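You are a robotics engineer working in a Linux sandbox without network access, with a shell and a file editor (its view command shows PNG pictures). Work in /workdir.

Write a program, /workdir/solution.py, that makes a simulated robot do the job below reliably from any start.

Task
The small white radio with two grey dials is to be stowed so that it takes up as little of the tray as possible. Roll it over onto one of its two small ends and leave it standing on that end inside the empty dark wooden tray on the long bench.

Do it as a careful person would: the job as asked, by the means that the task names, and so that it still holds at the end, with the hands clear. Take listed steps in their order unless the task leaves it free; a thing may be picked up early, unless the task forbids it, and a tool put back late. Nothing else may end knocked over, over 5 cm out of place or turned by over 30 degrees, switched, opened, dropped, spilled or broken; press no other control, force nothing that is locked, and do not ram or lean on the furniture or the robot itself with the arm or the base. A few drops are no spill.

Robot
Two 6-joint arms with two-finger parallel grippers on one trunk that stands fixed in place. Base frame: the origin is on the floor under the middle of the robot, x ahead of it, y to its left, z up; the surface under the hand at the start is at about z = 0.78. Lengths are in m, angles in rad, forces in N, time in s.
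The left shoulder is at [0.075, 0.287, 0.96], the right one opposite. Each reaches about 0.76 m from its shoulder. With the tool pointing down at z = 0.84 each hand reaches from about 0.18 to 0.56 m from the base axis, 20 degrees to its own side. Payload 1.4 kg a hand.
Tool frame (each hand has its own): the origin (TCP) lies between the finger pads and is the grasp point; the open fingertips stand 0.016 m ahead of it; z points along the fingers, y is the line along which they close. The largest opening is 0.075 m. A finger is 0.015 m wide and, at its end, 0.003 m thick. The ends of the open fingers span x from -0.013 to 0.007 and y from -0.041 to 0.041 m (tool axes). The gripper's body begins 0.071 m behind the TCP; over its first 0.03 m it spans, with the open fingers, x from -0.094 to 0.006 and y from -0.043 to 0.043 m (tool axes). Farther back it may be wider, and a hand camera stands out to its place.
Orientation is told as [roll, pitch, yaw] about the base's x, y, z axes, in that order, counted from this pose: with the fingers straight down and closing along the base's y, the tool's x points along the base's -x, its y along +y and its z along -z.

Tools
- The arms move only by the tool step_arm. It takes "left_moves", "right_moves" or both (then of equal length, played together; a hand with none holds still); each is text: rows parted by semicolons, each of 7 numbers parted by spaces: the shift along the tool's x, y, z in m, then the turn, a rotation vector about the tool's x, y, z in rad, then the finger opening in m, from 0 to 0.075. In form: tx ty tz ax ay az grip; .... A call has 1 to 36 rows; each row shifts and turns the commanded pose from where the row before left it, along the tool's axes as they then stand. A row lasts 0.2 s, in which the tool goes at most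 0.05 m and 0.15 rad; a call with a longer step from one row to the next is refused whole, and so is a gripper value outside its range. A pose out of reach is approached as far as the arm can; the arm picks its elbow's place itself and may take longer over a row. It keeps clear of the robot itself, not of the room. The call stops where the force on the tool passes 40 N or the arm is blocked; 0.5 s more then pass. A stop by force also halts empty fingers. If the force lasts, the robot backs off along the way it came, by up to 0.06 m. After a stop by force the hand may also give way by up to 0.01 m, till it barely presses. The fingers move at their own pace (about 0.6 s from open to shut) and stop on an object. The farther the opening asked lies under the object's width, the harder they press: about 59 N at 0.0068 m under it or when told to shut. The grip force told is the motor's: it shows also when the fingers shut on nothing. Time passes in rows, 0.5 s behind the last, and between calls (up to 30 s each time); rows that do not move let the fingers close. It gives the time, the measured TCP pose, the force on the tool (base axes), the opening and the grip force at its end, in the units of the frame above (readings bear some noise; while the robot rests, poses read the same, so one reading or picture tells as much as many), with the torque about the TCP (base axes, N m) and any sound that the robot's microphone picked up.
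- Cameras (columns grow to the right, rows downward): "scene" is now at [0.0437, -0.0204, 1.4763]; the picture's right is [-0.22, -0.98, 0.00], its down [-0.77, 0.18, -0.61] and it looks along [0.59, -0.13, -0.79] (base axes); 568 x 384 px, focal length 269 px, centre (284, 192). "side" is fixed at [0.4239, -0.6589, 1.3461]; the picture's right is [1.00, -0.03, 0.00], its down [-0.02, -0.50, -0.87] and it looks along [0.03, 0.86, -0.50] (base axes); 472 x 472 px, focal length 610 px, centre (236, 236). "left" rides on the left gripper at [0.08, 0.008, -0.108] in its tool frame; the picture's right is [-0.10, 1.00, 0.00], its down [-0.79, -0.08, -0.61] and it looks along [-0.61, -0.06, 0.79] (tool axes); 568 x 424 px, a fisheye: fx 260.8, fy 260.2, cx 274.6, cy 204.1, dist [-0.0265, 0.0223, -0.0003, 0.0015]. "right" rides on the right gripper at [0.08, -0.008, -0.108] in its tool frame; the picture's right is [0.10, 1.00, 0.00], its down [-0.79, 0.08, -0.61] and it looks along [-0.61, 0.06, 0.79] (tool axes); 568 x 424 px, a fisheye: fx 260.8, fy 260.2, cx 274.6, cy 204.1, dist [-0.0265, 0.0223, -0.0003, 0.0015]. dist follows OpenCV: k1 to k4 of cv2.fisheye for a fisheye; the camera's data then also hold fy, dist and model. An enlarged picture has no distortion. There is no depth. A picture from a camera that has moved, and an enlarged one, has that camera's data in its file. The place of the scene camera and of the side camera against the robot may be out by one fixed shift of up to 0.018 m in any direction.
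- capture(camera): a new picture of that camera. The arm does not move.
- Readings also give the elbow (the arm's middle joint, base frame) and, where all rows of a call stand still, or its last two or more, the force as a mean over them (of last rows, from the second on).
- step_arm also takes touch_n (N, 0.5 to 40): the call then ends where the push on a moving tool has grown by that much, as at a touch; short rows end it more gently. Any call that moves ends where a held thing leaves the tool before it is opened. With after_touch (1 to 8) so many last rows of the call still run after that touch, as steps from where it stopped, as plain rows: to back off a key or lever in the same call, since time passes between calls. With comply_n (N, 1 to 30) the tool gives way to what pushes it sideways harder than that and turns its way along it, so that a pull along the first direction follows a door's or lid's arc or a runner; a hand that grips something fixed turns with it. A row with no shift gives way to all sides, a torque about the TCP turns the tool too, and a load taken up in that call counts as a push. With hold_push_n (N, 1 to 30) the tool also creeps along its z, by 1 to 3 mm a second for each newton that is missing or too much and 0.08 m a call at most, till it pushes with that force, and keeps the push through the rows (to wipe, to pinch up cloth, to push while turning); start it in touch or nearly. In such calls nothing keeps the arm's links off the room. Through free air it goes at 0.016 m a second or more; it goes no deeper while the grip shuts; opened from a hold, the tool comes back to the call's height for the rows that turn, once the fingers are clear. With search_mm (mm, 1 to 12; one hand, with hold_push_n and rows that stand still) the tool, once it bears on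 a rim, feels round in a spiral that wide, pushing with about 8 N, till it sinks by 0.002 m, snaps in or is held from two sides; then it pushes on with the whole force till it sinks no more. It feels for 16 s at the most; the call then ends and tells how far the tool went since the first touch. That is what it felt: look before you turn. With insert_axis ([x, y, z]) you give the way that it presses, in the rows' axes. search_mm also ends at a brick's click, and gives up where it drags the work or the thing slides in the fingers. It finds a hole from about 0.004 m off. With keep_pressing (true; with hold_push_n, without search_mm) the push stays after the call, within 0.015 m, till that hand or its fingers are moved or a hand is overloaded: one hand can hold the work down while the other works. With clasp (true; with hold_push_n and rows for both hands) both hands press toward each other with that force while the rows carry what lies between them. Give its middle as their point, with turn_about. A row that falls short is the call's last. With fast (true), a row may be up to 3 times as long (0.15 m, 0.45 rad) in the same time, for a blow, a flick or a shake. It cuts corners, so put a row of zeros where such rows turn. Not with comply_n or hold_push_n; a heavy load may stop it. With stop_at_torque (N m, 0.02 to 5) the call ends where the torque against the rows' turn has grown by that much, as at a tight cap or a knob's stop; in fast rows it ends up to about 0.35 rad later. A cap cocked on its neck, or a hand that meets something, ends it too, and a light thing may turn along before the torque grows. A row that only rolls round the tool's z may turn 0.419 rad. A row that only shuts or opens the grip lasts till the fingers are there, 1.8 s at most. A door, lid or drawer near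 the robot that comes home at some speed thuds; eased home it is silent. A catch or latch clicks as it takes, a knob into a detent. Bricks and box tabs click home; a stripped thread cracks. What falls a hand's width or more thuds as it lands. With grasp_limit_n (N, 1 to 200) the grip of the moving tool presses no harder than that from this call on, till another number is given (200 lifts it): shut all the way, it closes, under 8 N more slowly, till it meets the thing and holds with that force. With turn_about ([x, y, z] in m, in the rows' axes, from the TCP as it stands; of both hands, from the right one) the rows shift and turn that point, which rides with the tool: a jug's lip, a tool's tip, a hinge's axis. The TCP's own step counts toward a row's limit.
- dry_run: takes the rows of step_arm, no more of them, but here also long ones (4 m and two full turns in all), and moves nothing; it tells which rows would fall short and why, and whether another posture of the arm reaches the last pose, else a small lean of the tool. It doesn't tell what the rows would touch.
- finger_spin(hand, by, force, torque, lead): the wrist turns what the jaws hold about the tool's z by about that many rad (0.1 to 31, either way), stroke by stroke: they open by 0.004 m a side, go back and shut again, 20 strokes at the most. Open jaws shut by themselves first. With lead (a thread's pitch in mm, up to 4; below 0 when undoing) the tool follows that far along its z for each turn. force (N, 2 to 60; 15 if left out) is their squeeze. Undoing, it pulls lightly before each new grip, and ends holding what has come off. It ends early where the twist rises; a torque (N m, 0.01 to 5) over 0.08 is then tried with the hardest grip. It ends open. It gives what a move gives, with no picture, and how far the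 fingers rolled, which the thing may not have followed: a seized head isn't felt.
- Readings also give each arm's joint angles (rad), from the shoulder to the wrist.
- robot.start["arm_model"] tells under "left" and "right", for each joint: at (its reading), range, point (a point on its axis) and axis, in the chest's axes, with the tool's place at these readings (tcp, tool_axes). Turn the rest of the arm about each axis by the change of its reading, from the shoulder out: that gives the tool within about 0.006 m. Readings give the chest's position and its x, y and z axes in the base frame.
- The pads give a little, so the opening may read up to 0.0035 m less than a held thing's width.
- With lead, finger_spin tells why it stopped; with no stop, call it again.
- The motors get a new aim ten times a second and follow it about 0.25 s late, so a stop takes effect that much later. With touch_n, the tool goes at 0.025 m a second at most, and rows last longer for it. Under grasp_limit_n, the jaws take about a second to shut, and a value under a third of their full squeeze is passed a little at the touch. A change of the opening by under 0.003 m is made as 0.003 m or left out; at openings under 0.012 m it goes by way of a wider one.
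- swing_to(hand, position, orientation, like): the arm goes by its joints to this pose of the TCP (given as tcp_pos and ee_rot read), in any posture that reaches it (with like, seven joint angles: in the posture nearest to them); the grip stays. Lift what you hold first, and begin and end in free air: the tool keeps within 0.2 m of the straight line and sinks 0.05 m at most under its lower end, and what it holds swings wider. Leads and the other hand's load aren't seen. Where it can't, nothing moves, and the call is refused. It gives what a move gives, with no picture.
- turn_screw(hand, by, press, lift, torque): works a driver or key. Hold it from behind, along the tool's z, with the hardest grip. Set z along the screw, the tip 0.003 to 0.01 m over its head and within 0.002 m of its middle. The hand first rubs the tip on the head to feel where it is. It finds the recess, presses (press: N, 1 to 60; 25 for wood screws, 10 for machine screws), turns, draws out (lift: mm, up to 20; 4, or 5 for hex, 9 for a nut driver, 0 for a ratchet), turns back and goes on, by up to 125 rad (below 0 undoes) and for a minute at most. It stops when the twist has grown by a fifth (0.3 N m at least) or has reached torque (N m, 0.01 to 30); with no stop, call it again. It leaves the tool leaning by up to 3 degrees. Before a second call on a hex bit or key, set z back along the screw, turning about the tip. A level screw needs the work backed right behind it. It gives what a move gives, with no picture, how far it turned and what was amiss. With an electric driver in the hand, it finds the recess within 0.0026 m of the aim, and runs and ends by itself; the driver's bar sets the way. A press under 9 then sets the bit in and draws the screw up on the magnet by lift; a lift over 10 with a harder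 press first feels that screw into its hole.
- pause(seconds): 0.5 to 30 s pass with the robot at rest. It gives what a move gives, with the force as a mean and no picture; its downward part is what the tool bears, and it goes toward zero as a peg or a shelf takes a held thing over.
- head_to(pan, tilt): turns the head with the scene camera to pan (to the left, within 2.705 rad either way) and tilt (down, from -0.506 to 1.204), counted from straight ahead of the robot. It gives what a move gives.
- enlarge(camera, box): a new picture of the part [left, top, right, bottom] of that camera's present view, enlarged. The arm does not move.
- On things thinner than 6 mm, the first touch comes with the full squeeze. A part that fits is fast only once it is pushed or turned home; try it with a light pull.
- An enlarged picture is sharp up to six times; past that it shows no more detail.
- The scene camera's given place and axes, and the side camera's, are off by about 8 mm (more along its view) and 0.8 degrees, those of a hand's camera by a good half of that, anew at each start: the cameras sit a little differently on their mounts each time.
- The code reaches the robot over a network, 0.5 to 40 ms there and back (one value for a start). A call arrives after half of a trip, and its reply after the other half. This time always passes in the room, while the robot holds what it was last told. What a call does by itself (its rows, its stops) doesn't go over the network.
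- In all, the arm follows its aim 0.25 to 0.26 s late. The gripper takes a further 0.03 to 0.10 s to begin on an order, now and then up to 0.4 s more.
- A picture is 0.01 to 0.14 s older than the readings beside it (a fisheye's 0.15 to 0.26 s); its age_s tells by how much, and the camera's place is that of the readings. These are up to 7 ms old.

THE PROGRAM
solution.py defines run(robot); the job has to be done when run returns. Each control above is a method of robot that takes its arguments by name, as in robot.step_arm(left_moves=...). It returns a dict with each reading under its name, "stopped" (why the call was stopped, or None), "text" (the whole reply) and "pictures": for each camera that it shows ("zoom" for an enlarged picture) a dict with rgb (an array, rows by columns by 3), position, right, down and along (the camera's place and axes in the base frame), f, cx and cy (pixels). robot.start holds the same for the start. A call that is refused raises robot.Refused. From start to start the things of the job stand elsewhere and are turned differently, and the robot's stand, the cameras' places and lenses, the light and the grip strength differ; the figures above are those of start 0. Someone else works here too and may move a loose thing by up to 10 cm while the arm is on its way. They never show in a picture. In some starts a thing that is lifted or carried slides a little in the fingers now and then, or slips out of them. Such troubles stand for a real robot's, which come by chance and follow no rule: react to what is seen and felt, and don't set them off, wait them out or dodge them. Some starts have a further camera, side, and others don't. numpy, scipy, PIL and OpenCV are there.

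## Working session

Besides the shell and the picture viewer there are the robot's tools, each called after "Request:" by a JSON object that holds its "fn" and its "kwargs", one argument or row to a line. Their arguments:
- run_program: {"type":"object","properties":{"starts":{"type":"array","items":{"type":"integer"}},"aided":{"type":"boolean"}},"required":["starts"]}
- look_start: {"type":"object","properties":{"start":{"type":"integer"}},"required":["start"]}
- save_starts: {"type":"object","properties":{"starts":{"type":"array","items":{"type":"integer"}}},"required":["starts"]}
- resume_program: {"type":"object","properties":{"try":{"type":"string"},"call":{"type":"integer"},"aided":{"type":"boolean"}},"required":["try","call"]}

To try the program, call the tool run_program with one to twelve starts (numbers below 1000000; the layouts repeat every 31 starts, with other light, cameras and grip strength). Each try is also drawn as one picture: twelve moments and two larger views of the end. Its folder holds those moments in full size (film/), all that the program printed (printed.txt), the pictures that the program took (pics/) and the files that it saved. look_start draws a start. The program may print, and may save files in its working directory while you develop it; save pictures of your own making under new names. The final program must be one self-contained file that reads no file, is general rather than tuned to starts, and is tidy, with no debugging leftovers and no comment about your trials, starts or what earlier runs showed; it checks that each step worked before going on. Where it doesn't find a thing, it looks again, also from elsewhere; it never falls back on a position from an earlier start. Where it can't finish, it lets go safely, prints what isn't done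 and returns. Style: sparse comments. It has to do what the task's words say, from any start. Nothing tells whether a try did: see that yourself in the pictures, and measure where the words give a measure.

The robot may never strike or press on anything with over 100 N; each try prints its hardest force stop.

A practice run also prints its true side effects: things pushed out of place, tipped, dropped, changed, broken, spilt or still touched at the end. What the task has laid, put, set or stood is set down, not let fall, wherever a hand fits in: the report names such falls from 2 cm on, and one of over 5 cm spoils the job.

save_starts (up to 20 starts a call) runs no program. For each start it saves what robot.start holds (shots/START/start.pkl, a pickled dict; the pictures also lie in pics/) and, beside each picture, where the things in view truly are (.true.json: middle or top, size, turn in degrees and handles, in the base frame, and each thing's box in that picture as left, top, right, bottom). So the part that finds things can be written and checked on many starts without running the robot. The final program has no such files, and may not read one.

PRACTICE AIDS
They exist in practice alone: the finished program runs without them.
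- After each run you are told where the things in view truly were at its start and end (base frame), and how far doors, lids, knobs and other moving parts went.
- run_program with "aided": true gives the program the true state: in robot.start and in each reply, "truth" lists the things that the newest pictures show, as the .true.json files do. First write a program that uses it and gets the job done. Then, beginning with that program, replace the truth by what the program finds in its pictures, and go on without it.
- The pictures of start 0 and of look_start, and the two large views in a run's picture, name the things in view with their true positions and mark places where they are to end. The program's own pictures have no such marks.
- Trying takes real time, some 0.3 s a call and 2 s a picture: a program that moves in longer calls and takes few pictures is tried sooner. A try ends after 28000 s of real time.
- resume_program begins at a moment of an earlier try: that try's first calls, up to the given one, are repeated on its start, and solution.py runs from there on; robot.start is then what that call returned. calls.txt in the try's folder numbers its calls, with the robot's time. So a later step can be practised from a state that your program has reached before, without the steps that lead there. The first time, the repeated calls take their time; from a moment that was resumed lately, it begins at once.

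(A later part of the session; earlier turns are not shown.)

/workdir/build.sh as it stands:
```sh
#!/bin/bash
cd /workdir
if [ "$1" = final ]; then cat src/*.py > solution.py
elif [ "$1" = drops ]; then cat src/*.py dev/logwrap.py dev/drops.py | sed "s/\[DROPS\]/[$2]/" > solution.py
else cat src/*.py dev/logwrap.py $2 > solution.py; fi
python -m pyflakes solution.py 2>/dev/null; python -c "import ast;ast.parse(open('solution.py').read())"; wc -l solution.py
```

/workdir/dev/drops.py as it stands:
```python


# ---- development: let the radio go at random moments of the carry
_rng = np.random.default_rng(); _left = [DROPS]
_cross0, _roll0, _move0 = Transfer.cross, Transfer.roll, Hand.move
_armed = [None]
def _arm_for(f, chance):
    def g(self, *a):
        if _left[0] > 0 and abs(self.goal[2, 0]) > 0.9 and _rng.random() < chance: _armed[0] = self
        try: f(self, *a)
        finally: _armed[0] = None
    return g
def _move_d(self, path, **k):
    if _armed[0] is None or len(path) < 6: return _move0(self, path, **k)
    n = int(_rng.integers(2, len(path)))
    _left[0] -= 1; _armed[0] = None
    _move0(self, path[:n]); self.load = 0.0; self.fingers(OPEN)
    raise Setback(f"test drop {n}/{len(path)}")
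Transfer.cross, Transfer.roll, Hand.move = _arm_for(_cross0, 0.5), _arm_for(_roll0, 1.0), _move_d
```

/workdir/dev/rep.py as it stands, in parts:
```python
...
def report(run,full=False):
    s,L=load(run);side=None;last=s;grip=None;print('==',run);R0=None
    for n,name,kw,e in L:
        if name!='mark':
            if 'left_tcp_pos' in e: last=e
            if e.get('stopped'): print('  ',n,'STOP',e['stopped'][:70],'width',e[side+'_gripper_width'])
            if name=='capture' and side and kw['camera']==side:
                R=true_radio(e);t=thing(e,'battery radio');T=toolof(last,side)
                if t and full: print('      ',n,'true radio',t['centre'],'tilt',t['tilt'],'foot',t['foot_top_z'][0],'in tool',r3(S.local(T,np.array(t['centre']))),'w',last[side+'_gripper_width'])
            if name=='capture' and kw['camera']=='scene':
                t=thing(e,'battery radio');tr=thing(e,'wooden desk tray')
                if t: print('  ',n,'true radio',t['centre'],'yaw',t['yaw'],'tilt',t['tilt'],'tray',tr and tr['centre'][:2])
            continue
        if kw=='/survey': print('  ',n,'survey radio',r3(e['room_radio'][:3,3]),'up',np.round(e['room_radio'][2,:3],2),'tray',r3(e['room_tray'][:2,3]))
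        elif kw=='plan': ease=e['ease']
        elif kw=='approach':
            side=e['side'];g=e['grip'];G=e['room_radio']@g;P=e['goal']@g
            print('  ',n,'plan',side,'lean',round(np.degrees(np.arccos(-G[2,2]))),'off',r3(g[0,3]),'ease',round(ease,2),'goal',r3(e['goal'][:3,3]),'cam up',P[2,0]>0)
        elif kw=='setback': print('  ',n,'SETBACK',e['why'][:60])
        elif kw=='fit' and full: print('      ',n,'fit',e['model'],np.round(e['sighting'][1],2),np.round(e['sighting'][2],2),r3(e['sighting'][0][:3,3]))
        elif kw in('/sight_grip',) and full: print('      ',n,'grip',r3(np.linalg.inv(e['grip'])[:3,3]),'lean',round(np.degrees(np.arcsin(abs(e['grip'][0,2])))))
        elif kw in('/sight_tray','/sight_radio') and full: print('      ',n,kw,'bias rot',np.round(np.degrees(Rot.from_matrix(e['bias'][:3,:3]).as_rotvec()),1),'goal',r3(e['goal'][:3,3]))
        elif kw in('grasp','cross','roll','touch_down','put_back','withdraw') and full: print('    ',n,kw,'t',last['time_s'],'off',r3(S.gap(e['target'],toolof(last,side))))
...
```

```bash
cd /workdir/dev; python rep.py -f 023_start5 023_start12 023_start26 | grep -v "sight_radio\|fit radio" | cut -c1-170 | grep -v "grip \[" | head -150
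```

```text
== 023_start5
   4 true radio [0.496, -0.02, 0.815] yaw -40.0 tilt 0 tray [0.45, 0.2]
   5 survey radio [0.486, -0.02, 0.815] up [-0. -0.  1.] tray [0.442, 0.201]
   5 plan left lean 25 off -0.02 ease 0.83 goal [0.442, 0.151, 0.859] cam up True
       8 true radio [0.496, -0.02, 0.815] tilt 0 foot 0.78 in tool [-0.008, 0.006, 0.139] w 0.0749
       11 true radio [0.496, -0.02, 0.815] tilt 0 foot 0.78 in tool [-0.018, 0.001, 0.102] w 0.0749
       15 true radio [0.496, -0.02, 0.815] tilt 0 foot 0.78 in tool [-0.015, -0.0, 0.071] w 0.0749
       18 true radio [0.496, -0.02, 0.815] tilt 0 foot 0.78 in tool [-0.019, -0.002, 0.018] w 0.0749
     18 grasp t 28.0 off [0.001, 0.004]
       23 true radio [0.496, -0.02, 0.913] tilt 0 foot 0.878 in tool [-0.017, -0.002, 0.019] w 0.0598
     23 put_back t 34.2 off [0.002, 0.002]
     23 cross t 34.2 off [0.002, 0.002]
     26 roll t 37.8 off [0.001, 0.003]
       29 true radio [0.497, -0.022, 0.914] tilt 0 foot 0.878 in tool [-0.017, -0.005, 0.019] w 0.0598
     29 touch_down t 40.6 off [0.001, 0.004]
     35 withdraw t 49.4 off [0.004, 0.016]
   41 true radio [0.493, -0.019, 0.815] yaw -41.0 tilt 0 tray [0.45, 0.2]
   42 survey radio [0.482, -0.019, 0.815] up [-0. -0.  1.] tray [0.442, 0.201]
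   42 plan left lean 25 off -0.02 ease 0.83 goal [0.442, 0.151, 0.859] cam up True
       45 true radio [0.493, -0.019, 0.815] tilt 0 foot 0.78 in tool [-0.01, 0.006, 0.14] w 0.0749
       48 true radio [0.493, -0.019, 0.815] tilt 0 foot 0.78 in tool [-0.02, 0.004, 0.101] w 0.0749
       51 true radio [0.493, -0.019, 0.815] tilt 0 foot 0.78 in tool [-0.018, 0.002, 0.072] w 0.0749
       54 true radio [0.493, -0.019, 0.815] tilt 0 foot 0.78 in tool [-0.018, -0.001, 0.017] w 0.0749
     54 grasp t 81.5 off [0.001, 0.005]
       59 true radio [0.491, -0.019, 0.912] tilt 0 foot 0.876 in tool [-0.016, -0.002, 0.018] w 0.0598
     59 cross t 87.8 off [0.001, 0.003]
       63 true radio [0.442, 0.148, 0.913] tilt 1 foot 0.877 in tool [-0.016, -0.002, 0.015] w 0.0598
       63 fit tray [0.44] [0.44] [0.446, 0.2, 0.809]
       63 fit tray [0.44] [0.44] [0.446, 0.2, 0.809]
       63 fit tray [0.44] [0.44] [0.446, 0.2, 0.809]
       63 fit tray [0.44] [0.44] [0.446, 0.2, 0.809]
       63 fit tray [0.44] [0.44] [0.446, 0.2, 0.809]
       63 fit tray [0.44] [0.44] [0.446, 0.2, 0.809]
       63 fit tray [0.44] [0.44] [0.446, 0.2, 0.809]
       63 fit tray [0.44] [0.44] [0.446, 0.2, 0.809]
       63 fit tray [0.44] [0.44] [0.446, 0.2, 0.809]
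       63 fit tray [0.44] [0.44] [0.446, 0.2, 0.809]
       63 /sight_tray bias rot [-1.4  1.6  0.9] goal [0.442, 0.151, 0.859]
     63 roll t 93.5 off [0.002, 0.015]
   65 SETBACK test after roll
     65 put_back t 102.2 off [0.007, 0.018]
     65 cross t 102.2 off [0.007, 0.018]
     68 roll t 108.3 off [0.01, 0.031]
       71 true radio [0.496, -0.016, 0.914] tilt 1 foot 0.878 in tool [-0.016, -0.002, 0.018] w 0.0598
     71 touch_down t 116.2 off [0.001, 0.018]
     77 withdraw t 124.9 off [0.003, 0.015]
   83 true radio [0.49, -0.016, 0.815] yaw -41.0 tilt 0 tray [0.45, 0.2]
   84 survey radio [0.479, -0.016, 0.815] up [-0. -0.  1.] tray [0.442, 0.201]
   84 plan left lean 25 off -0.02 ease 0.83 goal [0.442, 0.151, 0.859] cam up True
       87 true radio [0.49, -0.016, 0.815] tilt 0 foot 0.78 in tool [-0.009, 0.006, 0.138] w 0.0749
       91 true radio [0.49, -0.016, 0.815] tilt 0 foot 0.78 in tool [-0.019, 0.001, 0.1] w 0.0749
       95 true radio [0.49, -0.016, 0.815] tilt 0 foot 0.78 in tool [-0.019, -0.001, 0.071] w 0.0749
       98 true radio [0.49, -0.016, 0.815] tilt 0 foot 0.78 in tool [-0.019, -0.002, 0.017] w 0.0749
     98 grasp t 157.8 off [0.001, 0.004]
       104 true radio [0.49, -0.016, 0.91] tilt 1 foot 0.874 in tool [-0.018, -0.002, 0.019] w 0.0598
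     104 cross t 164.7 off [0.001, 0.009]
       108 true radio [0.441, 0.148, 0.911] tilt 1 foot 0.876 in tool [-0.017, -0.002, 0.016] w 0.0598
       108 fit tray [0.44] [0.44] [0.446, 0.2, 0.809]
       108 fit tray [0.44] [0.44] [0.446, 0.2, 0.809]
       108 fit tray [0.44] [0.44] [0.446, 0.2, 0.809]
       108 fit tray [0.44] [0.44] [0.446, 0.2, 0.809]
       108 fit tray [0.44] [0.44] [0.446, 0.2, 0.809]
       108 fit tray [0.44] [0.44] [0.446, 0.2, 0.809]
       108 fit tray [0.44] [0.44] [0.446, 0.2, 0.809]
       108 fit tray [0.44] [0.44] [0.446, 0.2, 0.809]
       108 fit tray [0.44] [0.44] [0.446, 0.2, 0.809]
       108 fit tray [0.44] [0.44] [0.446, 0.2, 0.809]
       108 /sight_tray bias rot [-1.3  1.6  0.9] goal [0.442, 0.151, 0.859]
     108 roll t 170.2 off [0.004, 0.015]
       111 true radio [0.446, 0.143, 0.893] tilt 89 foot 0.816 in tool [-0.018, 0.005, 0.02] w 0.0598
       111 fit tray [0.49] [0.49] [0.45, 0.207, 0.809]
       111 fit tray [0.49] [0.49] [0.45, 0.207, 0.809]
       111 fit tray [0.49] [0.49] [0.45, 0.207, 0.809]
       111 fit tray [0.49] [0.49] [0.45, 0.207, 0.809]
       111 fit tray [0.49] [0.49] [0.45, 0.207, 0.809]
       111 fit tray [0.49] [0.49] [0.45, 0.207, 0.809]
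       111 fit tray [0.49] [0.49] [0.45, 0.207, 0.809]
       111 fit tray [0.49] [0.49] [0.45, 0.207, 0.809]
       111 fit tray [0.49] [0.49] [0.45, 0.207, 0.809]
       111 fit tray [0.49] [0.49] [0.45, 0.207, 0.809]
       111 /sight_tray bias rot [-1.1  2.3  0.9] goal [0.442, 0.151, 0.859]
     111 touch_down t 178.9 off [0.005, 0.02]
       118 true radio [0.447, 0.15, 0.86] tilt 89 foot 0.784 in tool [-0.017, 0.005, 0.02] w 0.0598
       118 fit tray [0.58] [0.57] [0.451, 0.208, 0.809]
       118 fit tray [0.58] [0.57] [0.451, 0.208, 0.809]
       118 fit tray [0.58] [0.57] [0.451, 0.208, 0.809]
       118 fit tray [0.58] [0.57] [0.451, 0.208, 0.809]
       118 fit tray [0.58] [0.57] [0.451, 0.208, 0.809]
       118 fit tray [0.58] [0.57] [0.451, 0.208, 0.809]
       118 fit tray [0.58] [0.57] [0.451, 0.208, 0.809]
       118 fit tray [0.58] [0.57] [0.451, 0.208, 0.809]
       118 fit tray [0.58] [0.57] [0.451, 0.208, 0.809]
       118 fit tray [0.58] [0.57] [0.451, 0.208, 0.809]
       118 /sight_tray bias rot [-1.   2.4  1. ] goal [0.442, 0.151, 0.859]
     118 withdraw t 186.5 off [0.001, 0.007]
   124 true radio [0.447, 0.152, 0.859] yaw -65.0 tilt 90 tray [0.45, 0.2]
   125 survey radio [0.438, 0.152, 0.859] up [-1. -0.  0.] tray [0.442, 0.201]
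== 023_start12
   4 true radio [0.466, -0.134, 0.815] yaw 145.0 tilt 0 tray [0.332, 0.143]
   5 survey radio [0.484, -0.133, 0.815] up [0. 0. 1.] tray [0.349, 0.143]
   5 plan left lean 45 off 0.02 ease 0.91 goal [0.346, 0.118, 0.859] cam up True
       8 true radio [0.466, -0.134, 0.815] tilt 0 foot 0.78 in tool [0.031, -0.009, 0.124] w 0.0749
       11 true radio [0.466, -0.134, 0.815] tilt 0 foot 0.78 in tool [-0.009, 0.001, 0.109] w 0.0749
       14 true radio [0.466, -0.134, 0.815] tilt 0 foot 0.78 in tool [-0.015, 0.002, 0.079] w 0.0749
       17 true radio [0.466, -0.134, 0.815] tilt 0 foot 0.78 in tool [-0.012, -0.001, 0.023] w 0.0749
     17 grasp t 32.1 off [0.002, 0.005]
       22 true radio [0.466, -0.132, 0.91] tilt 1 foot 0.873 in tool [-0.008, 0.001, 0.024] w 0.0598
     22 put_back t 38.8 off [0.002, 0.008]
     22 cross t 38.8 off [0.002, 0.008]
     25 roll t 42.3 off [0.005, 0.003]
       28 true radio [0.467, -0.134, 0.909] tilt 1 foot 0.873 in tool [-0.007, -0.001, 0.023] w 0.0598
     28 touch_down t 45.0 off [0.005, 0.008]
     34 withdraw t 54.1 off [0.004, 0.014]
   40 true radio [0.464, -0.13, 0.815] yaw 144.0 tilt 0 tray [0.332, 0.143]
   41 survey radio [0.482, -0.129, 0.815] up [ 0. -0.  1.] tray [0.35, 0.143]
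   41 plan left lean 30 off 0.01 ease 0.84 goal [0.378, 0.164, 0.859] cam up True
       44 true radio [0.464, -0.13, 0.815] tilt 0 foot 0.78 in tool [0.023, -0.01, 0.126] w 0.0749
       48 true radio [0.464, -0.13, 0.815] tilt 0 foot 0.78 in tool [-0.009, -0.001, 0.097] w 0.0749
       52 true radio [0.464, -0.13, 0.815] tilt 0 foot 0.78 in tool [-0.006, 0.003, 0.071] w 0.0749
       55 true radio [0.464, -0.13, 0.815] tilt 0 foot 0.78 in tool [-0.011, 0.0, 0.014] w 0.0749
     55 grasp t 90.4 off [0.001, 0.006]
       60 true radio [0.464, -0.129, 0.909] tilt 1 foot 0.873 in tool [-0.009, 0.002, 0.016] w 0.0598
     60 cross t 97.5 off [0.001, 0.004]
       64 true radio [0.381, 0.16, 0.916] tilt 1 foot 0.88 in tool [-0.011, -0.002, 0.01] w 0.0598
       64 fit tray [0.37] [0.37] [0.331, 0.139, 0.808]
       64 fit tray [0.37] [0.37] [0.331, 0.139, 0.808]
       64 fit tray [0.37] [0.37] [0.331, 0.139, 0.808]
       64 fit tray [0.37] [0.37] [0.331, 0.139, 0.808]
       64 fit tray [0.37] [0.37] [0.331, 0.139, 0.808]
       64 fit tray [0.37] [0.37] [0.331, 0.139, 0.808]
       64 fit tray [0.37] [0.37] [0.331, 0.139, 0.808]
       64 fit tray [0.37] [0.37] [0.331, 0.139, 0.808]
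       64 fit tray [0.38] [0.35] [0.336, 0.136, 0.81]
       64 fit tray [0.36] [0.36] [0.331, 0.139, 0.808]
       64 /sight_tray bias rot [-1.6  0.4  3.5] goal [0.378, 0.164, 0.859]
     64 roll t 104.5 off [0.001, 0.012]
   66 SETBACK test after roll
     66 put_back t 113.2 off [0.004, 0.02]
     66 cross t 113.2 off [0.004, 0.02]
     69 roll t 121.1 off [0.013, 0.034]
       72 true radio [0.463, -0.131, 0.911] tilt 4 foot 0.871 in tool [-0.008, -0.0, 0.015] w 0.0598
     72 touch_down t 129.8 off [0.006, 0.015]
     78 withdraw t 138.8 off [0.004, 0.007]
   84 true radio [0.461, -0.13, 0.815] yaw 143.0 tilt 0 tray [0.332, 0.143]
   85 survey radio [0.479, -0.129, 0.815] up [-0.  0.  1.] tray [0.35, 0.143]
   85 plan left lean 30 off 0.01 ease 0.84 goal [0.378, 0.164, 0.859] cam up True
       88 true radio [0.461, -0.13, 0.815] tilt 0 foot 0.78 in tool [0.024, -0.008, 0.127] w 0.0749
       92 true radio [0.461, -0.13, 0.815] tilt 0 foot 0.78 in tool [-0.009, -0.0, 0.097] w 0.0749
       95 true radio [0.461, -0.13, 0.815] tilt 0 foot 0.78 in tool [-0.008, 0.001, 0.071] w 0.0749
       98 true radio [0.461, -0.13, 0.815] tilt 0 foot 0.78 in tool [-0.009, -0.0, 0.014] w 0.0749
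```

View /workdir/runs/023_start12/film.png

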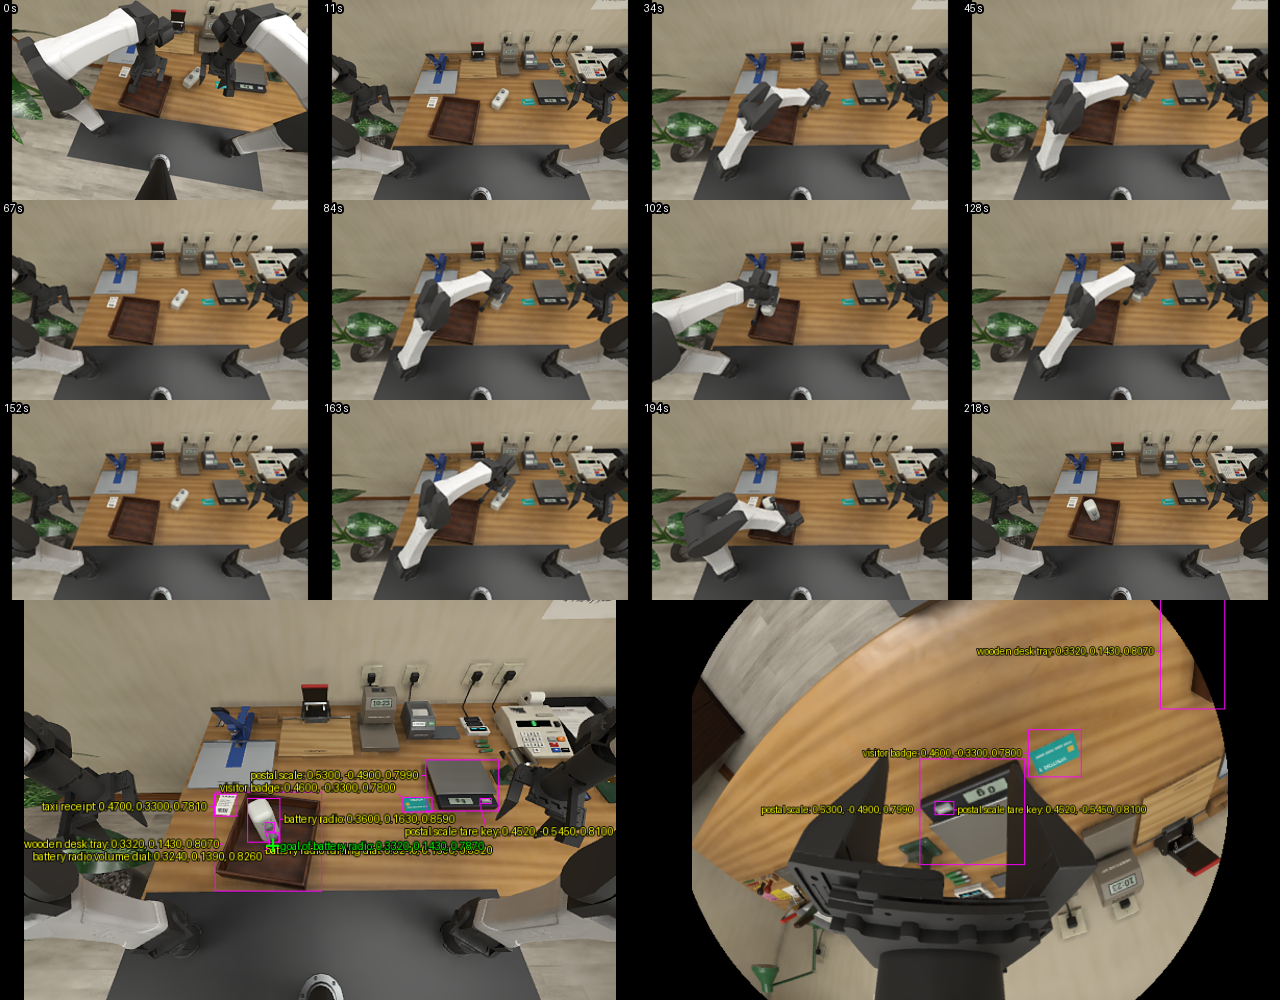

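```bash
cd /workdir; sed -i "s/elif kw=='fit' and full: print/elif kw=='fit' and full=='all': print/" dev/rep.py; ./build.sh drops 1
```

```text
1352 solution.py
```

Request:
{"fn": "run_program", "kwargs": {
  "starts": [0,4,7,9,13,17,19,24],
  "aided": true
}}

```text
start 0: the program ran to its end; ended at 180 s after 108 calls; force stops 0; side effects: none; picture: runs/024_start0/film.png
truly, at the start (base frame, m): battery radio middle [0.58, -0.125, 0.815], turned -53.0 degrees; wooden desk tray middle [0.45, 0.1, 0.807], turned 90.0 degrees; battery radio volume dial middle [0.558, -0.1, 0.858], turned to -0.0 degrees (shut 0.0, open 240.0); battery radio tuning dial middle [0.598, -0.153, 0.858], turned to -0.0 degrees (shut 0.0, open 270.0); visitor badge middle [0.51, -0.33, 0.78], turned -87.0 degrees; taxi receipt middle [0.52, 0.33, 0.781], its own corners [[0.48, 0.362, 0.78], [0.475, 0.306, 0.78], [0.56, 0.298, 0.78], [0.565, 0.355, 0.78]], 100% lying open
truly, at the end (base frame, m): battery radio middle [0.473, 0.129, 0.859], turned 15.0 degrees; wooden desk tray middle [0.45, 0.1, 0.807], turned 90.0 degrees; postal scale tare key middle [0.502, -0.545, 0.81], slid to -0.0 (shut 0.0, open 0.002); visitor badge middle [0.51, -0.33, 0.78], turned -87.0 degrees; taxi receipt middle [0.52, 0.33, 0.781], its own corners [[0.48, 0.362, 0.78], [0.475, 0.306, 0.78], [0.56, 0.298, 0.78], [0.565, 0.355, 0.78]], 100% lying open; postal scale middle [0.58, -0.49, 0.799], turned -90.0 degrees; battery radio volume dial middle [0.437, 0.103, 0.892], turned to 0.0 degrees (shut 0.0, open 240.0); plant leaf middle [0.2, 0.831, 0.917], turned to -0.1 degrees (shut -40.0, open 40.0); battery radio tuning dial middle [0.437, 0.103, 0.826], turned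 to 0.0 degrees (shut 0.0, open 270.0); top bench drawer near the plant middle [0.438, 0.28, 0.64], slid to 0.0 (shut 0.0, open 0.39)
truly, parts that move: battery radio volume dial turns from 0 (shut) to 240 (open) degrees: -0 at the start, -0 to -0 on the way, 0 at the end; battery radio tuning dial turns from 0 (shut) to 270 (open) degrees: -0 at the start, -0 to -0 on the way, 0 at the end; top bench drawer near the plant slides from 0 (shut) to 390 (open) mm: 0 at the start, 0 to 0 on the way, 0 at the end; postal scale tare key slides from 0 (shut) to 2 (open) mm: -0 at the start, -0 to -0 on the way, -0 at the end; two-hole punch lever turns from 0 (shut) to 50 (open) degrees: -0 at the start, -0 to -0 on the way, -0 at the end; label printer print key slides from 0 (shut) to 2 (open) mm: -0 at the start, -0 to -0 on the way, -0 at the end; label printer lid turns from 0 (shut) to 95 (open) degrees: -0 at the start, -0 to -0 on the way, -0 at the end; plant leaf turns from -40 (shut) to 40 (open) degrees: -0.1 at the start, -0.1 to -0.1 on the way, -0.1 at the end
Setback: the radio is no longer where it was.
Setback: something is in the hand's way.
Setback: test drop 2/30.
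Done: the radio stands on its end inside the tray.

start 4: the program ran to its end; ended at 144 s after 87 calls; force stops 0; side effects: none; picture: runs/024_start4/film.png
truly, at the start (base frame, m): battery radio middle [0.625, -0.059, 0.815], turned -162.0 degrees; wooden desk tray middle [0.475, 0.178, 0.807], turned 94.0 degrees; battery radio tuning dial middle [0.593, -0.066, 0.858], turned to -0.0 degrees (shut 0.0, open 270.0); visitor badge middle [0.56, -0.23, 0.78], turned -87.0 degrees; battery radio volume dial middle [0.656, -0.046, 0.858], turned to -0.0 degrees (shut 0.0, open 240.0)
truly, at the end (base frame, m): battery radio middle [0.475, 0.179, 0.859], turned 104.0 degrees; wooden desk tray middle [0.475, 0.178, 0.807], turned 94.0 degrees; battery radio tuning dial middle [0.465, 0.221, 0.892], turned to 0.0 degrees (shut 0.0, open 270.0); battery radio volume dial middle [0.465, 0.221, 0.826], turned to 0.0 degrees (shut 0.0, open 240.0); postal scale tare key middle [0.552, -0.445, 0.81], slid to -0.0 (shut 0.0, open 0.002); taxi receipt middle [0.57, 0.43, 0.781], its own corners [[0.53, 0.462, 0.78], [0.525, 0.406, 0.78], [0.61, 0.398, 0.78], [0.615, 0.455, 0.78]], 100% lying open; visitor badge middle [0.56, -0.23, 0.78], turned -87.0 degrees; postal scale middle [0.63, -0.39, 0.799], turned -90.0 degrees; top bench drawer near the plant middle [0.488, 0.38, 0.64], slid to 0.0 (shut 0.0, open 0.39)
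truly, parts that move: battery radio tuning dial turns from 0 (shut) to 270 (open) degrees: -0 at the start, -0 to -0 on the way, 0 at the end; battery radio volume dial turns from 0 (shut) to 240 (open) degrees: -0 at the start, -0 to -0 on the way, 0 at the end; top bench drawer near the plant slides from 0 (shut) to 390 (open) mm: 0 at the start, 0 to 0 on the way, 0 at the end; postal scale tare key slides from 0 (shut) to 2 (open) mm: -0 at the start, -0 to -0 on the way, -0 at the end; label printer print key slides from 0 (shut) to 2 (open) mm: -0 at the start, -0 to -0 on the way, -0 at the end; label printer lid turns from 0 (shut) to 95 (open) degrees: -0 at the start, -0 to -0 on the way, -0 at the end; sharpener crank turns from 0 (shut) to 360 (open) degrees: 0 at the start, 0 to 0 on the way, 0 at the end; two-hole punch lever turns from 0 (shut) to 50 (open) degrees: -0 at the start, -0 to -0 on the way, -0 at the end
Setback: the radio is no longer where it was.
Setback: test drop 5/12.
Done: the radio stands on its end inside the tray.

start 7: the program ran to its end; ended at 119 s after 70 calls; force stops 0; side effects: none; picture: runs/024_start7/film.png
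truly, at the start (base frame, m): battery radio middle [0.548, -0.125, 0.815], turned -46.0 degrees; wooden desk tray middle [0.4, 0.1, 0.807], turned 90.0 degrees; postal scale tare key middle [0.452, -0.545, 0.81], slid to -0.0 (shut 0.0, open 0.002); visitor badge middle [0.46, -0.33, 0.78], turned -87.0 degrees; battery radio volume dial middle [0.523, -0.103, 0.858], turned to -0.0 degrees (shut 0.0, open 240.0); postal scale middle [0.53, -0.49, 0.799], turned -90.0 degrees; taxi receipt middle [0.47, 0.33, 0.781], its own corners [[0.43, 0.362, 0.78], [0.425, 0.306, 0.78], [0.51, 0.298, 0.78], [0.515, 0.355, 0.78]], 100% lying open; battery radio tuning dial middle [0.569, -0.15, 0.858], turned to -0.0 degrees (shut 0.0, open 270.0)
truly, at the end (base frame, m): battery radio middle [0.394, 0.1, 0.859], turned 24.0 degrees; wooden desk tray middle [0.4, 0.1, 0.807], turned 90.0 degrees; postal scale tare key middle [0.452, -0.545, 0.81], slid to -0.0 (shut 0.0, open 0.002); visitor badge middle [0.46, -0.33, 0.78], turned -87.0 degrees; taxi receipt middle [0.47, 0.33, 0.781], its own corners [[0.43, 0.362, 0.78], [0.425, 0.306, 0.78], [0.51, 0.298, 0.78], [0.515, 0.355, 0.78]], 100% lying open; postal scale middle [0.53, -0.49, 0.799], turned -90.0 degrees; battery radio volume dial middle [0.355, 0.08, 0.892], turned to 0.0 degrees (shut 0.0, open 240.0); battery radio tuning dial middle [0.355, 0.08, 0.826], turned to 0.0 degrees (shut 0.0, open 270.0); plant leaf middle [0.15, 0.831, 0.917], turned to -0.1 degrees (shut -40.0, open 40.0)
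truly, parts that move: postal scale tare key slides from 0 (shut) to 2 (open) mm: -0 at the start, -0 to -0 on the way, -0 at the end; battery radio volume dial turns from 0 (shut) to 240 (open) degrees: -0 at the start, -0 to -0 on the way, 0 at the end; battery radio tuning dial turns from 0 (shut) to 270 (open) degrees: -0 at the start, -0 to -0 on the way, 0 at the end; plant leaf turns from -40 (shut) to 40 (open) degrees: -0.1 at the start, -0.1 to -0.1 on the way, -0.1 at the end; two-hole punch lever turns from 0 (shut) to 50 (open) degrees: -0 at the start, -0 to -0 on the way, -0 at the end; label printer print key slides from 0 (shut) to 2 (open) mm: -0 at the start, -0 to -0 on the way, -0 at the end; label printer lid turns from 0 (shut) to 95 (open) degrees: -0 at the start, -0 to -0 on the way, -0 at the end; heavy stapler lever turns from 0 (shut) to 50 (open) degrees: -0 at the start, -0 to -0 on the way, -0 at the end
Setback: test drop 2/8.
Done: the radio stands on its end inside the tray.

start 9: the program ran to its end; ended at 113 s after 68 calls; force stops 0; side effects: none; picture: runs/024_start9/film.png
truly, at the start (base frame, m): battery radio middle [0.575, -0.159, 0.815], turned -38.0 degrees; wooden desk tray middle [0.356, 0.184, 0.807], turned 72.0 degrees; postal scale tare key middle [0.502, -0.495, 0.81], slid to -0.0 (shut 0.0, open 0.002); battery radio volume dial middle [0.547, -0.141, 0.858], turned to -0.0 degrees (shut 0.0, open 240.0); postal scale middle [0.58, -0.44, 0.799], turned -90.0 degrees; visitor badge middle [0.51, -0.28, 0.78], turned -87.0 degrees
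truly, at the end (base frame, m): battery radio middle [0.397, 0.22, 0.859], turned 23.0 degrees; wooden desk tray middle [0.356, 0.184, 0.807], turned 72.0 degrees; battery radio volume dial middle [0.367, 0.189, 0.892], turned to 0.0 degrees (shut 0.0, open 240.0); battery radio tuning dial middle [0.367, 0.189, 0.826], turned to 0.0 degrees (shut 0.0, open 270.0); postal scale tare key middle [0.502, -0.495, 0.81], slid to -0.0 (shut 0.0, open 0.002); taxi receipt middle [0.52, 0.38, 0.781], its own corners [[0.48, 0.412, 0.78], [0.475, 0.356, 0.78], [0.56, 0.348, 0.78], [0.565, 0.405, 0.78]], 100% lying open; visitor badge middle [0.51, -0.28, 0.78], turned -87.0 degrees; postal scale middle [0.58, -0.44, 0.799], turned -90.0 degrees; top bench drawer near the plant middle [0.438, 0.33, 0.64], slid to 0.0 (shut 0.0, open 0.39)
truly, parts that move: postal scale tare key slides from 0 (shut) to 2 (open) mm: -0 at the start, -0 to -0 on the way, -0 at the end; battery radio volume dial turns from 0 (shut) to 240 (open) degrees: -0 at the start, -0 to -0 on the way, 0 at the end; top bench drawer near the plant slides from 0 (shut) to 390 (open) mm: 0 at the start, 0 to 0 on the way, 0 at the end; battery radio tuning dial turns from 0 (shut) to 270 (open) degrees: -0 at the start, -0 to -0 on the way, 0 at the end; label printer print key slides from 0 (shut) to 2 (open) mm: -0 at the start, -0 to -0 on the way, -0 at the end; label printer lid turns from 0 (shut) to 95 (open) degrees: -0 at the start, -0 to -0 on the way, -0 at the end; middle bench drawer near the plant slides from 0 (shut) to 390 (open) mm: 0 at the start, 0 to 0 on the way, 0 at the end; heavy stapler lever turns from 0 (shut) to 50 (open) degrees: -0 at the start, -0 to -0 on the way, -0 at the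 end
Setback: test drop 14/20.
Done: the radio stands on its end inside the tray.

start 13: the program ran to its end; ended at 219 s after 138 calls; force stops 0; side effects: none; picture: runs/024_start13/film.png
truly, at the start (base frame, m): battery radio middle [0.478, -0.107, 0.815], turned 5.0 degrees; wooden desk tray middle [0.355, 0.194, 0.807], turned -153.0 degrees; postal scale tare key middle [0.502, -0.445, 0.81], slid to -0.0 (shut 0.0, open 0.002); battery radio volume dial middle [0.445, -0.113, 0.858], turned to 0.0 degrees (shut 0.0, open 240.0); battery radio tuning dial middle [0.511, -0.107, 0.858], turned to 0.0 degrees (shut 0.0, open 270.0); postal scale middle [0.58, -0.39, 0.799], turned -90.0 degrees; visitor badge middle [0.51, -0.23, 0.78], turned -87.0 degrees; taxi receipt middle [0.52, 0.43, 0.781], its own corners [[0.48, 0.462, 0.78], [0.475, 0.405, 0.78], [0.56, 0.398, 0.78], [0.565, 0.455, 0.78]], 100% lying open
truly, at the end (base frame, m): battery radio middle [0.388, 0.158, 0.859], turned 10.0 degrees; wooden desk tray middle [0.355, 0.194, 0.807], turned -153.0 degrees; battery radio volume dial middle [0.345, 0.149, 0.892], turned to 0.0 degrees (shut 0.0, open 240.0); postal scale tare key middle [0.502, -0.445, 0.81], slid to -0.0 (shut 0.0, open 0.002); battery radio tuning dial middle [0.345, 0.149, 0.826], turned to 0.8 degrees (shut 0.0, open 270.0); taxi receipt middle [0.52, 0.43, 0.781], its own corners [[0.48, 0.462, 0.78], [0.475, 0.405, 0.78], [0.56, 0.398, 0.78], [0.565, 0.455, 0.78]], 100% lying open; postal scale middle [0.58, -0.39, 0.799], turned -90.0 degrees; visitor badge middle [0.51, -0.23, 0.78], turned -87.0 degrees; top bench drawer near the plant middle [0.438, 0.38, 0.64], slid to 0.0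 (shut 0.0, open 0.39)
truly, parts that move: postal scale tare key slides from 0 (shut) to 2 (open) mm: -0 at the start, -0 to -0 on the way, -0 at the end; battery radio volume dial turns from 0 (shut) to 240 (open) degrees: 0 at the start, 0 to 0 on the way, 0 at the end; battery radio tuning dial turns from 0 (shut) to 270 (open) degrees: 0 at the start, 0 to 0.8 on the way, 0.8 at the end; top bench drawer near the plant slides from 0 (shut) to 390 (open) mm: 0 at the start, 0 to 0 on the way, 0 at the end; label printer print key slides from 0 (shut) to 2 (open) mm: -0 at the start, -0 to -0 on the way, -0 at the end; middle bench drawer near the plant slides from 0 (shut) to 390 (open) mm: 0 at the start, 0 to 0 on the way, 0 at the end
Setback: test drop 12/16.
Setback: something is in the hand's way.
Done: the radio stands on its end inside the tray.

start 17: the program ran to its end; ended at 125 s after 75 calls; force stops 0; side effects: none; picture: runs/024_start17/film.png
truly, at the start (base frame, m): battery radio middle [0.468, -0.14, 0.815], turned -1.0 degrees; wooden desk tray middle [0.383, 0.143, 0.807], turned -152.0 degrees; postal scale tare key middle [0.502, -0.495, 0.81], slid to -0.0 (shut 0.0, open 0.002); battery radio volume dial middle [0.435, -0.142, 0.858], turned to -0.0 degrees (shut 0.0, open 240.0); battery radio tuning dial middle [0.501, -0.144, 0.858], turned to -0.0 degrees (shut 0.0, open 270.0); postal scale middle [0.58, -0.44, 0.799], turned -90.0 degrees; visitor badge middle [0.51, -0.28, 0.78], turned -87.0 degrees
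truly, at the end (base frame, m): battery radio middle [0.424, 0.164, 0.859], turned -94.0 degrees; wooden desk tray middle [0.383, 0.143, 0.807], turned -152.0 degrees; battery radio volume dial middle [0.4, 0.2, 0.892], turned to 0.0 degrees (shut 0.0, open 240.0); battery radio tuning dial middle [0.4, 0.2, 0.826], turned to 0.0 degrees (shut 0.0, open 270.0); postal scale tare key middle [0.502, -0.495, 0.81], slid to -0.0 (shut 0.0, open 0.002); taxi receipt middle [0.52, 0.38, 0.781], its own corners [[0.48, 0.412, 0.78], [0.475, 0.356, 0.78], [0.56, 0.348, 0.78], [0.565, 0.405, 0.78]], 100% lying open; visitor badge middle [0.51, -0.28, 0.78], turned -87.0 degrees; postal scale middle [0.58, -0.44, 0.799], turned -90.0 degrees; top bench drawer near the plant middle [0.438, 0.33, 0.64], slid to 0.0 (shut 0.0, open 0.39)
truly, parts that move: postal scale tare key slides from 0 (shut) to 2 (open) mm: -0 at the start, -0 to -0 on the way, -0 at the end; battery radio volume dial turns from 0 (shut) to 240 (open) degrees: -0 at the start, -0 to -0 on the way, 0 at the end; battery radio tuning dial turns from 0 (shut) to 270 (open) degrees: -0 at the start, -0 to -0 on the way, 0 at the end; top bench drawer near the plant slides from 0 (shut) to 390 (open) mm: 0 at the start, 0 to 0 on the way, 0 at the end; heavy stapler lever turns from 0 (shut) to 50 (open) degrees: -0 at the start, -0 to -0 on the way, -0 at the end; middle bench drawer near the plant slides from 0 (shut) to 390 (open) mm: 0 at the start, 0 to 0 on the way, 0 at the end
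Setback: test drop 8/15.
Done: the radio stands on its end inside the tray.

start 19: the program ran to its end; ended at 121 s after 74 calls; force stops 0; side effects: none; picture: runs/024_start19/film.png
truly, at the start (base frame, m): battery radio middle [0.542, -0.13, 0.815], turned 148.0 degrees; wooden desk tray middle [0.385, 0.125, 0.807], turned -18.0 degrees; battery radio tuning dial middle [0.516, -0.11, 0.858], turned to -0.0 degrees (shut 0.0, open 270.0); battery radio volume dial middle [0.572, -0.145, 0.858], turned to -0.0 degrees (shut 0.0, open 240.0); visitor badge middle [0.51, -0.28, 0.78], turned -87.0 degrees
truly, at the end (base frame, m): battery radio middle [0.374, 0.076, 0.859], turned 102.0 degrees; wooden desk tray middle [0.385, 0.125, 0.807], turned -18.0 degrees; postal scale tare key middle [0.502, -0.495, 0.81], slid to -0.0 (shut 0.0, open 0.002); battery radio tuning dial middle [0.377, 0.12, 0.892], turned to 0.0 degrees (shut 0.0, open 270.0); taxi receipt middle [0.52, 0.38, 0.781], its own corners [[0.48, 0.412, 0.78], [0.475, 0.356, 0.78], [0.56, 0.348, 0.78], [0.565, 0.405, 0.78]], 100% lying open; battery radio volume dial middle [0.377, 0.12, 0.826], turned to 0.0 degrees (shut 0.0, open 240.0); visitor badge middle [0.51, -0.28, 0.78], turned -87.0 degrees; postal scale middle [0.58, -0.44, 0.799], turned -90.0 degrees; top bench drawer near the plant middle [0.438, 0.33, 0.64], slid to 0.0 (shut 0.0, open 0.39)
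truly, parts that move: battery radio tuning dial turns from 0 (shut) to 270 (open) degrees: -0 at the start, -0 to -0 on the way, 0 at the end; battery radio volume dial turns from 0 (shut) to 240 (open) degrees: -0 at the start, -0 to -0 on the way, 0 at the end; top bench drawer near the plant slides from 0 (shut) to 390 (open) mm: 0 at the start, 0 to 0 on the way, 0 at the end; postal scale tare key slides from 0 (shut) to 2 (open) mm: -0 at the start, -0 to -0 on the way, -0 at the end; label printer print key slides from 0 (shut) to 2 (open) mm: -0 at the start, -0 to -0 on the way, -0 at the end; middle bench drawer near the plant slides from 0 (shut) to 390 (open) mm: 0 at the start, 0 to 0 on the way, 0 at the end
Setback: test drop 7/32.
Done: the radio stands on its end inside the tray.

start 24: the program ran to its end; ended at 173 s after 102 calls; force stops 0; side effects: none; picture: runs/024_start24/film.png
truly, at the start (base frame, m): battery radio middle [0.541, -0.04, 0.815], turned -174.0 degrees; wooden desk tray middle [0.45, 0.15, 0.807], turned 90.0 degrees; battery radio tuning dial middle [0.508, -0.04, 0.858], turned to 0.0 degrees (shut 0.0, open 270.0); battery radio volume dial middle [0.574, -0.034, 0.858], turned to 0.0 degrees (shut 0.0, open 240.0); visitor badge middle [0.51, -0.28, 0.78], turned -87.0 degrees
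truly, at the end (base frame, m): battery radio middle [0.455, 0.155, 0.859], turned 102.0 degrees; wooden desk tray middle [0.45, 0.15, 0.807], turned 90.0 degrees; battery radio tuning dial middle [0.443, 0.197, 0.892], turned to 0.0 degrees (shut 0.0, open 270.0); postal scale tare key middle [0.502, -0.495, 0.81], slid to -0.0 (shut 0.0, open 0.002); battery radio volume dial middle [0.443, 0.197, 0.826], turned to 0.0 degrees (shut 0.0, open 240.0); taxi receipt middle [0.52, 0.38, 0.781], its own corners [[0.48, 0.412, 0.78], [0.475, 0.355, 0.78], [0.56, 0.348, 0.78], [0.565, 0.405, 0.78]], 100% lying open; visitor badge middle [0.51, -0.28, 0.78], turned -87.0 degrees; postal scale middle [0.58, -0.44, 0.799], turned -90.0 degrees; top bench drawer near the plant middle [0.438, 0.33, 0.64], slid to 0.0 (shut 0.0, open 0.39)
truly, parts that move: battery radio tuning dial turns from 0 (shut) to 270 (open) degrees: 0 at the start, 0 to 0 on the way, 0 at the end; battery radio volume dial turns from 0 (shut) to 240 (open) degrees: 0 at the start, 0 to 0 on the way, 0 at the end; top bench drawer near the plant slides from 0 (shut) to 390 (open) mm: 0 at the start, 0 to 0 on the way, 0 at the end; postal scale tare key slides from 0 (shut) to 2 (open) mm: -0 at the start, -0 to -0 on the way, -0 at the end; two-hole punch lever turns from 0 (shut) to 50 (open) degrees: -0 at the start, -0 to -0 on the way, -0 at the end; heavy stapler lever turns from 0 (shut) to 50 (open) degrees: -0 at the start, -0 to -0 on the way, -0 at the end
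Setback: the left arm stopped: stopped in row 8 (left hand): the held thing left the tool; the commanded pose is now the measured one.
Setback: test drop 24/28.
Done: the radio stands on its end inside the tray.
```

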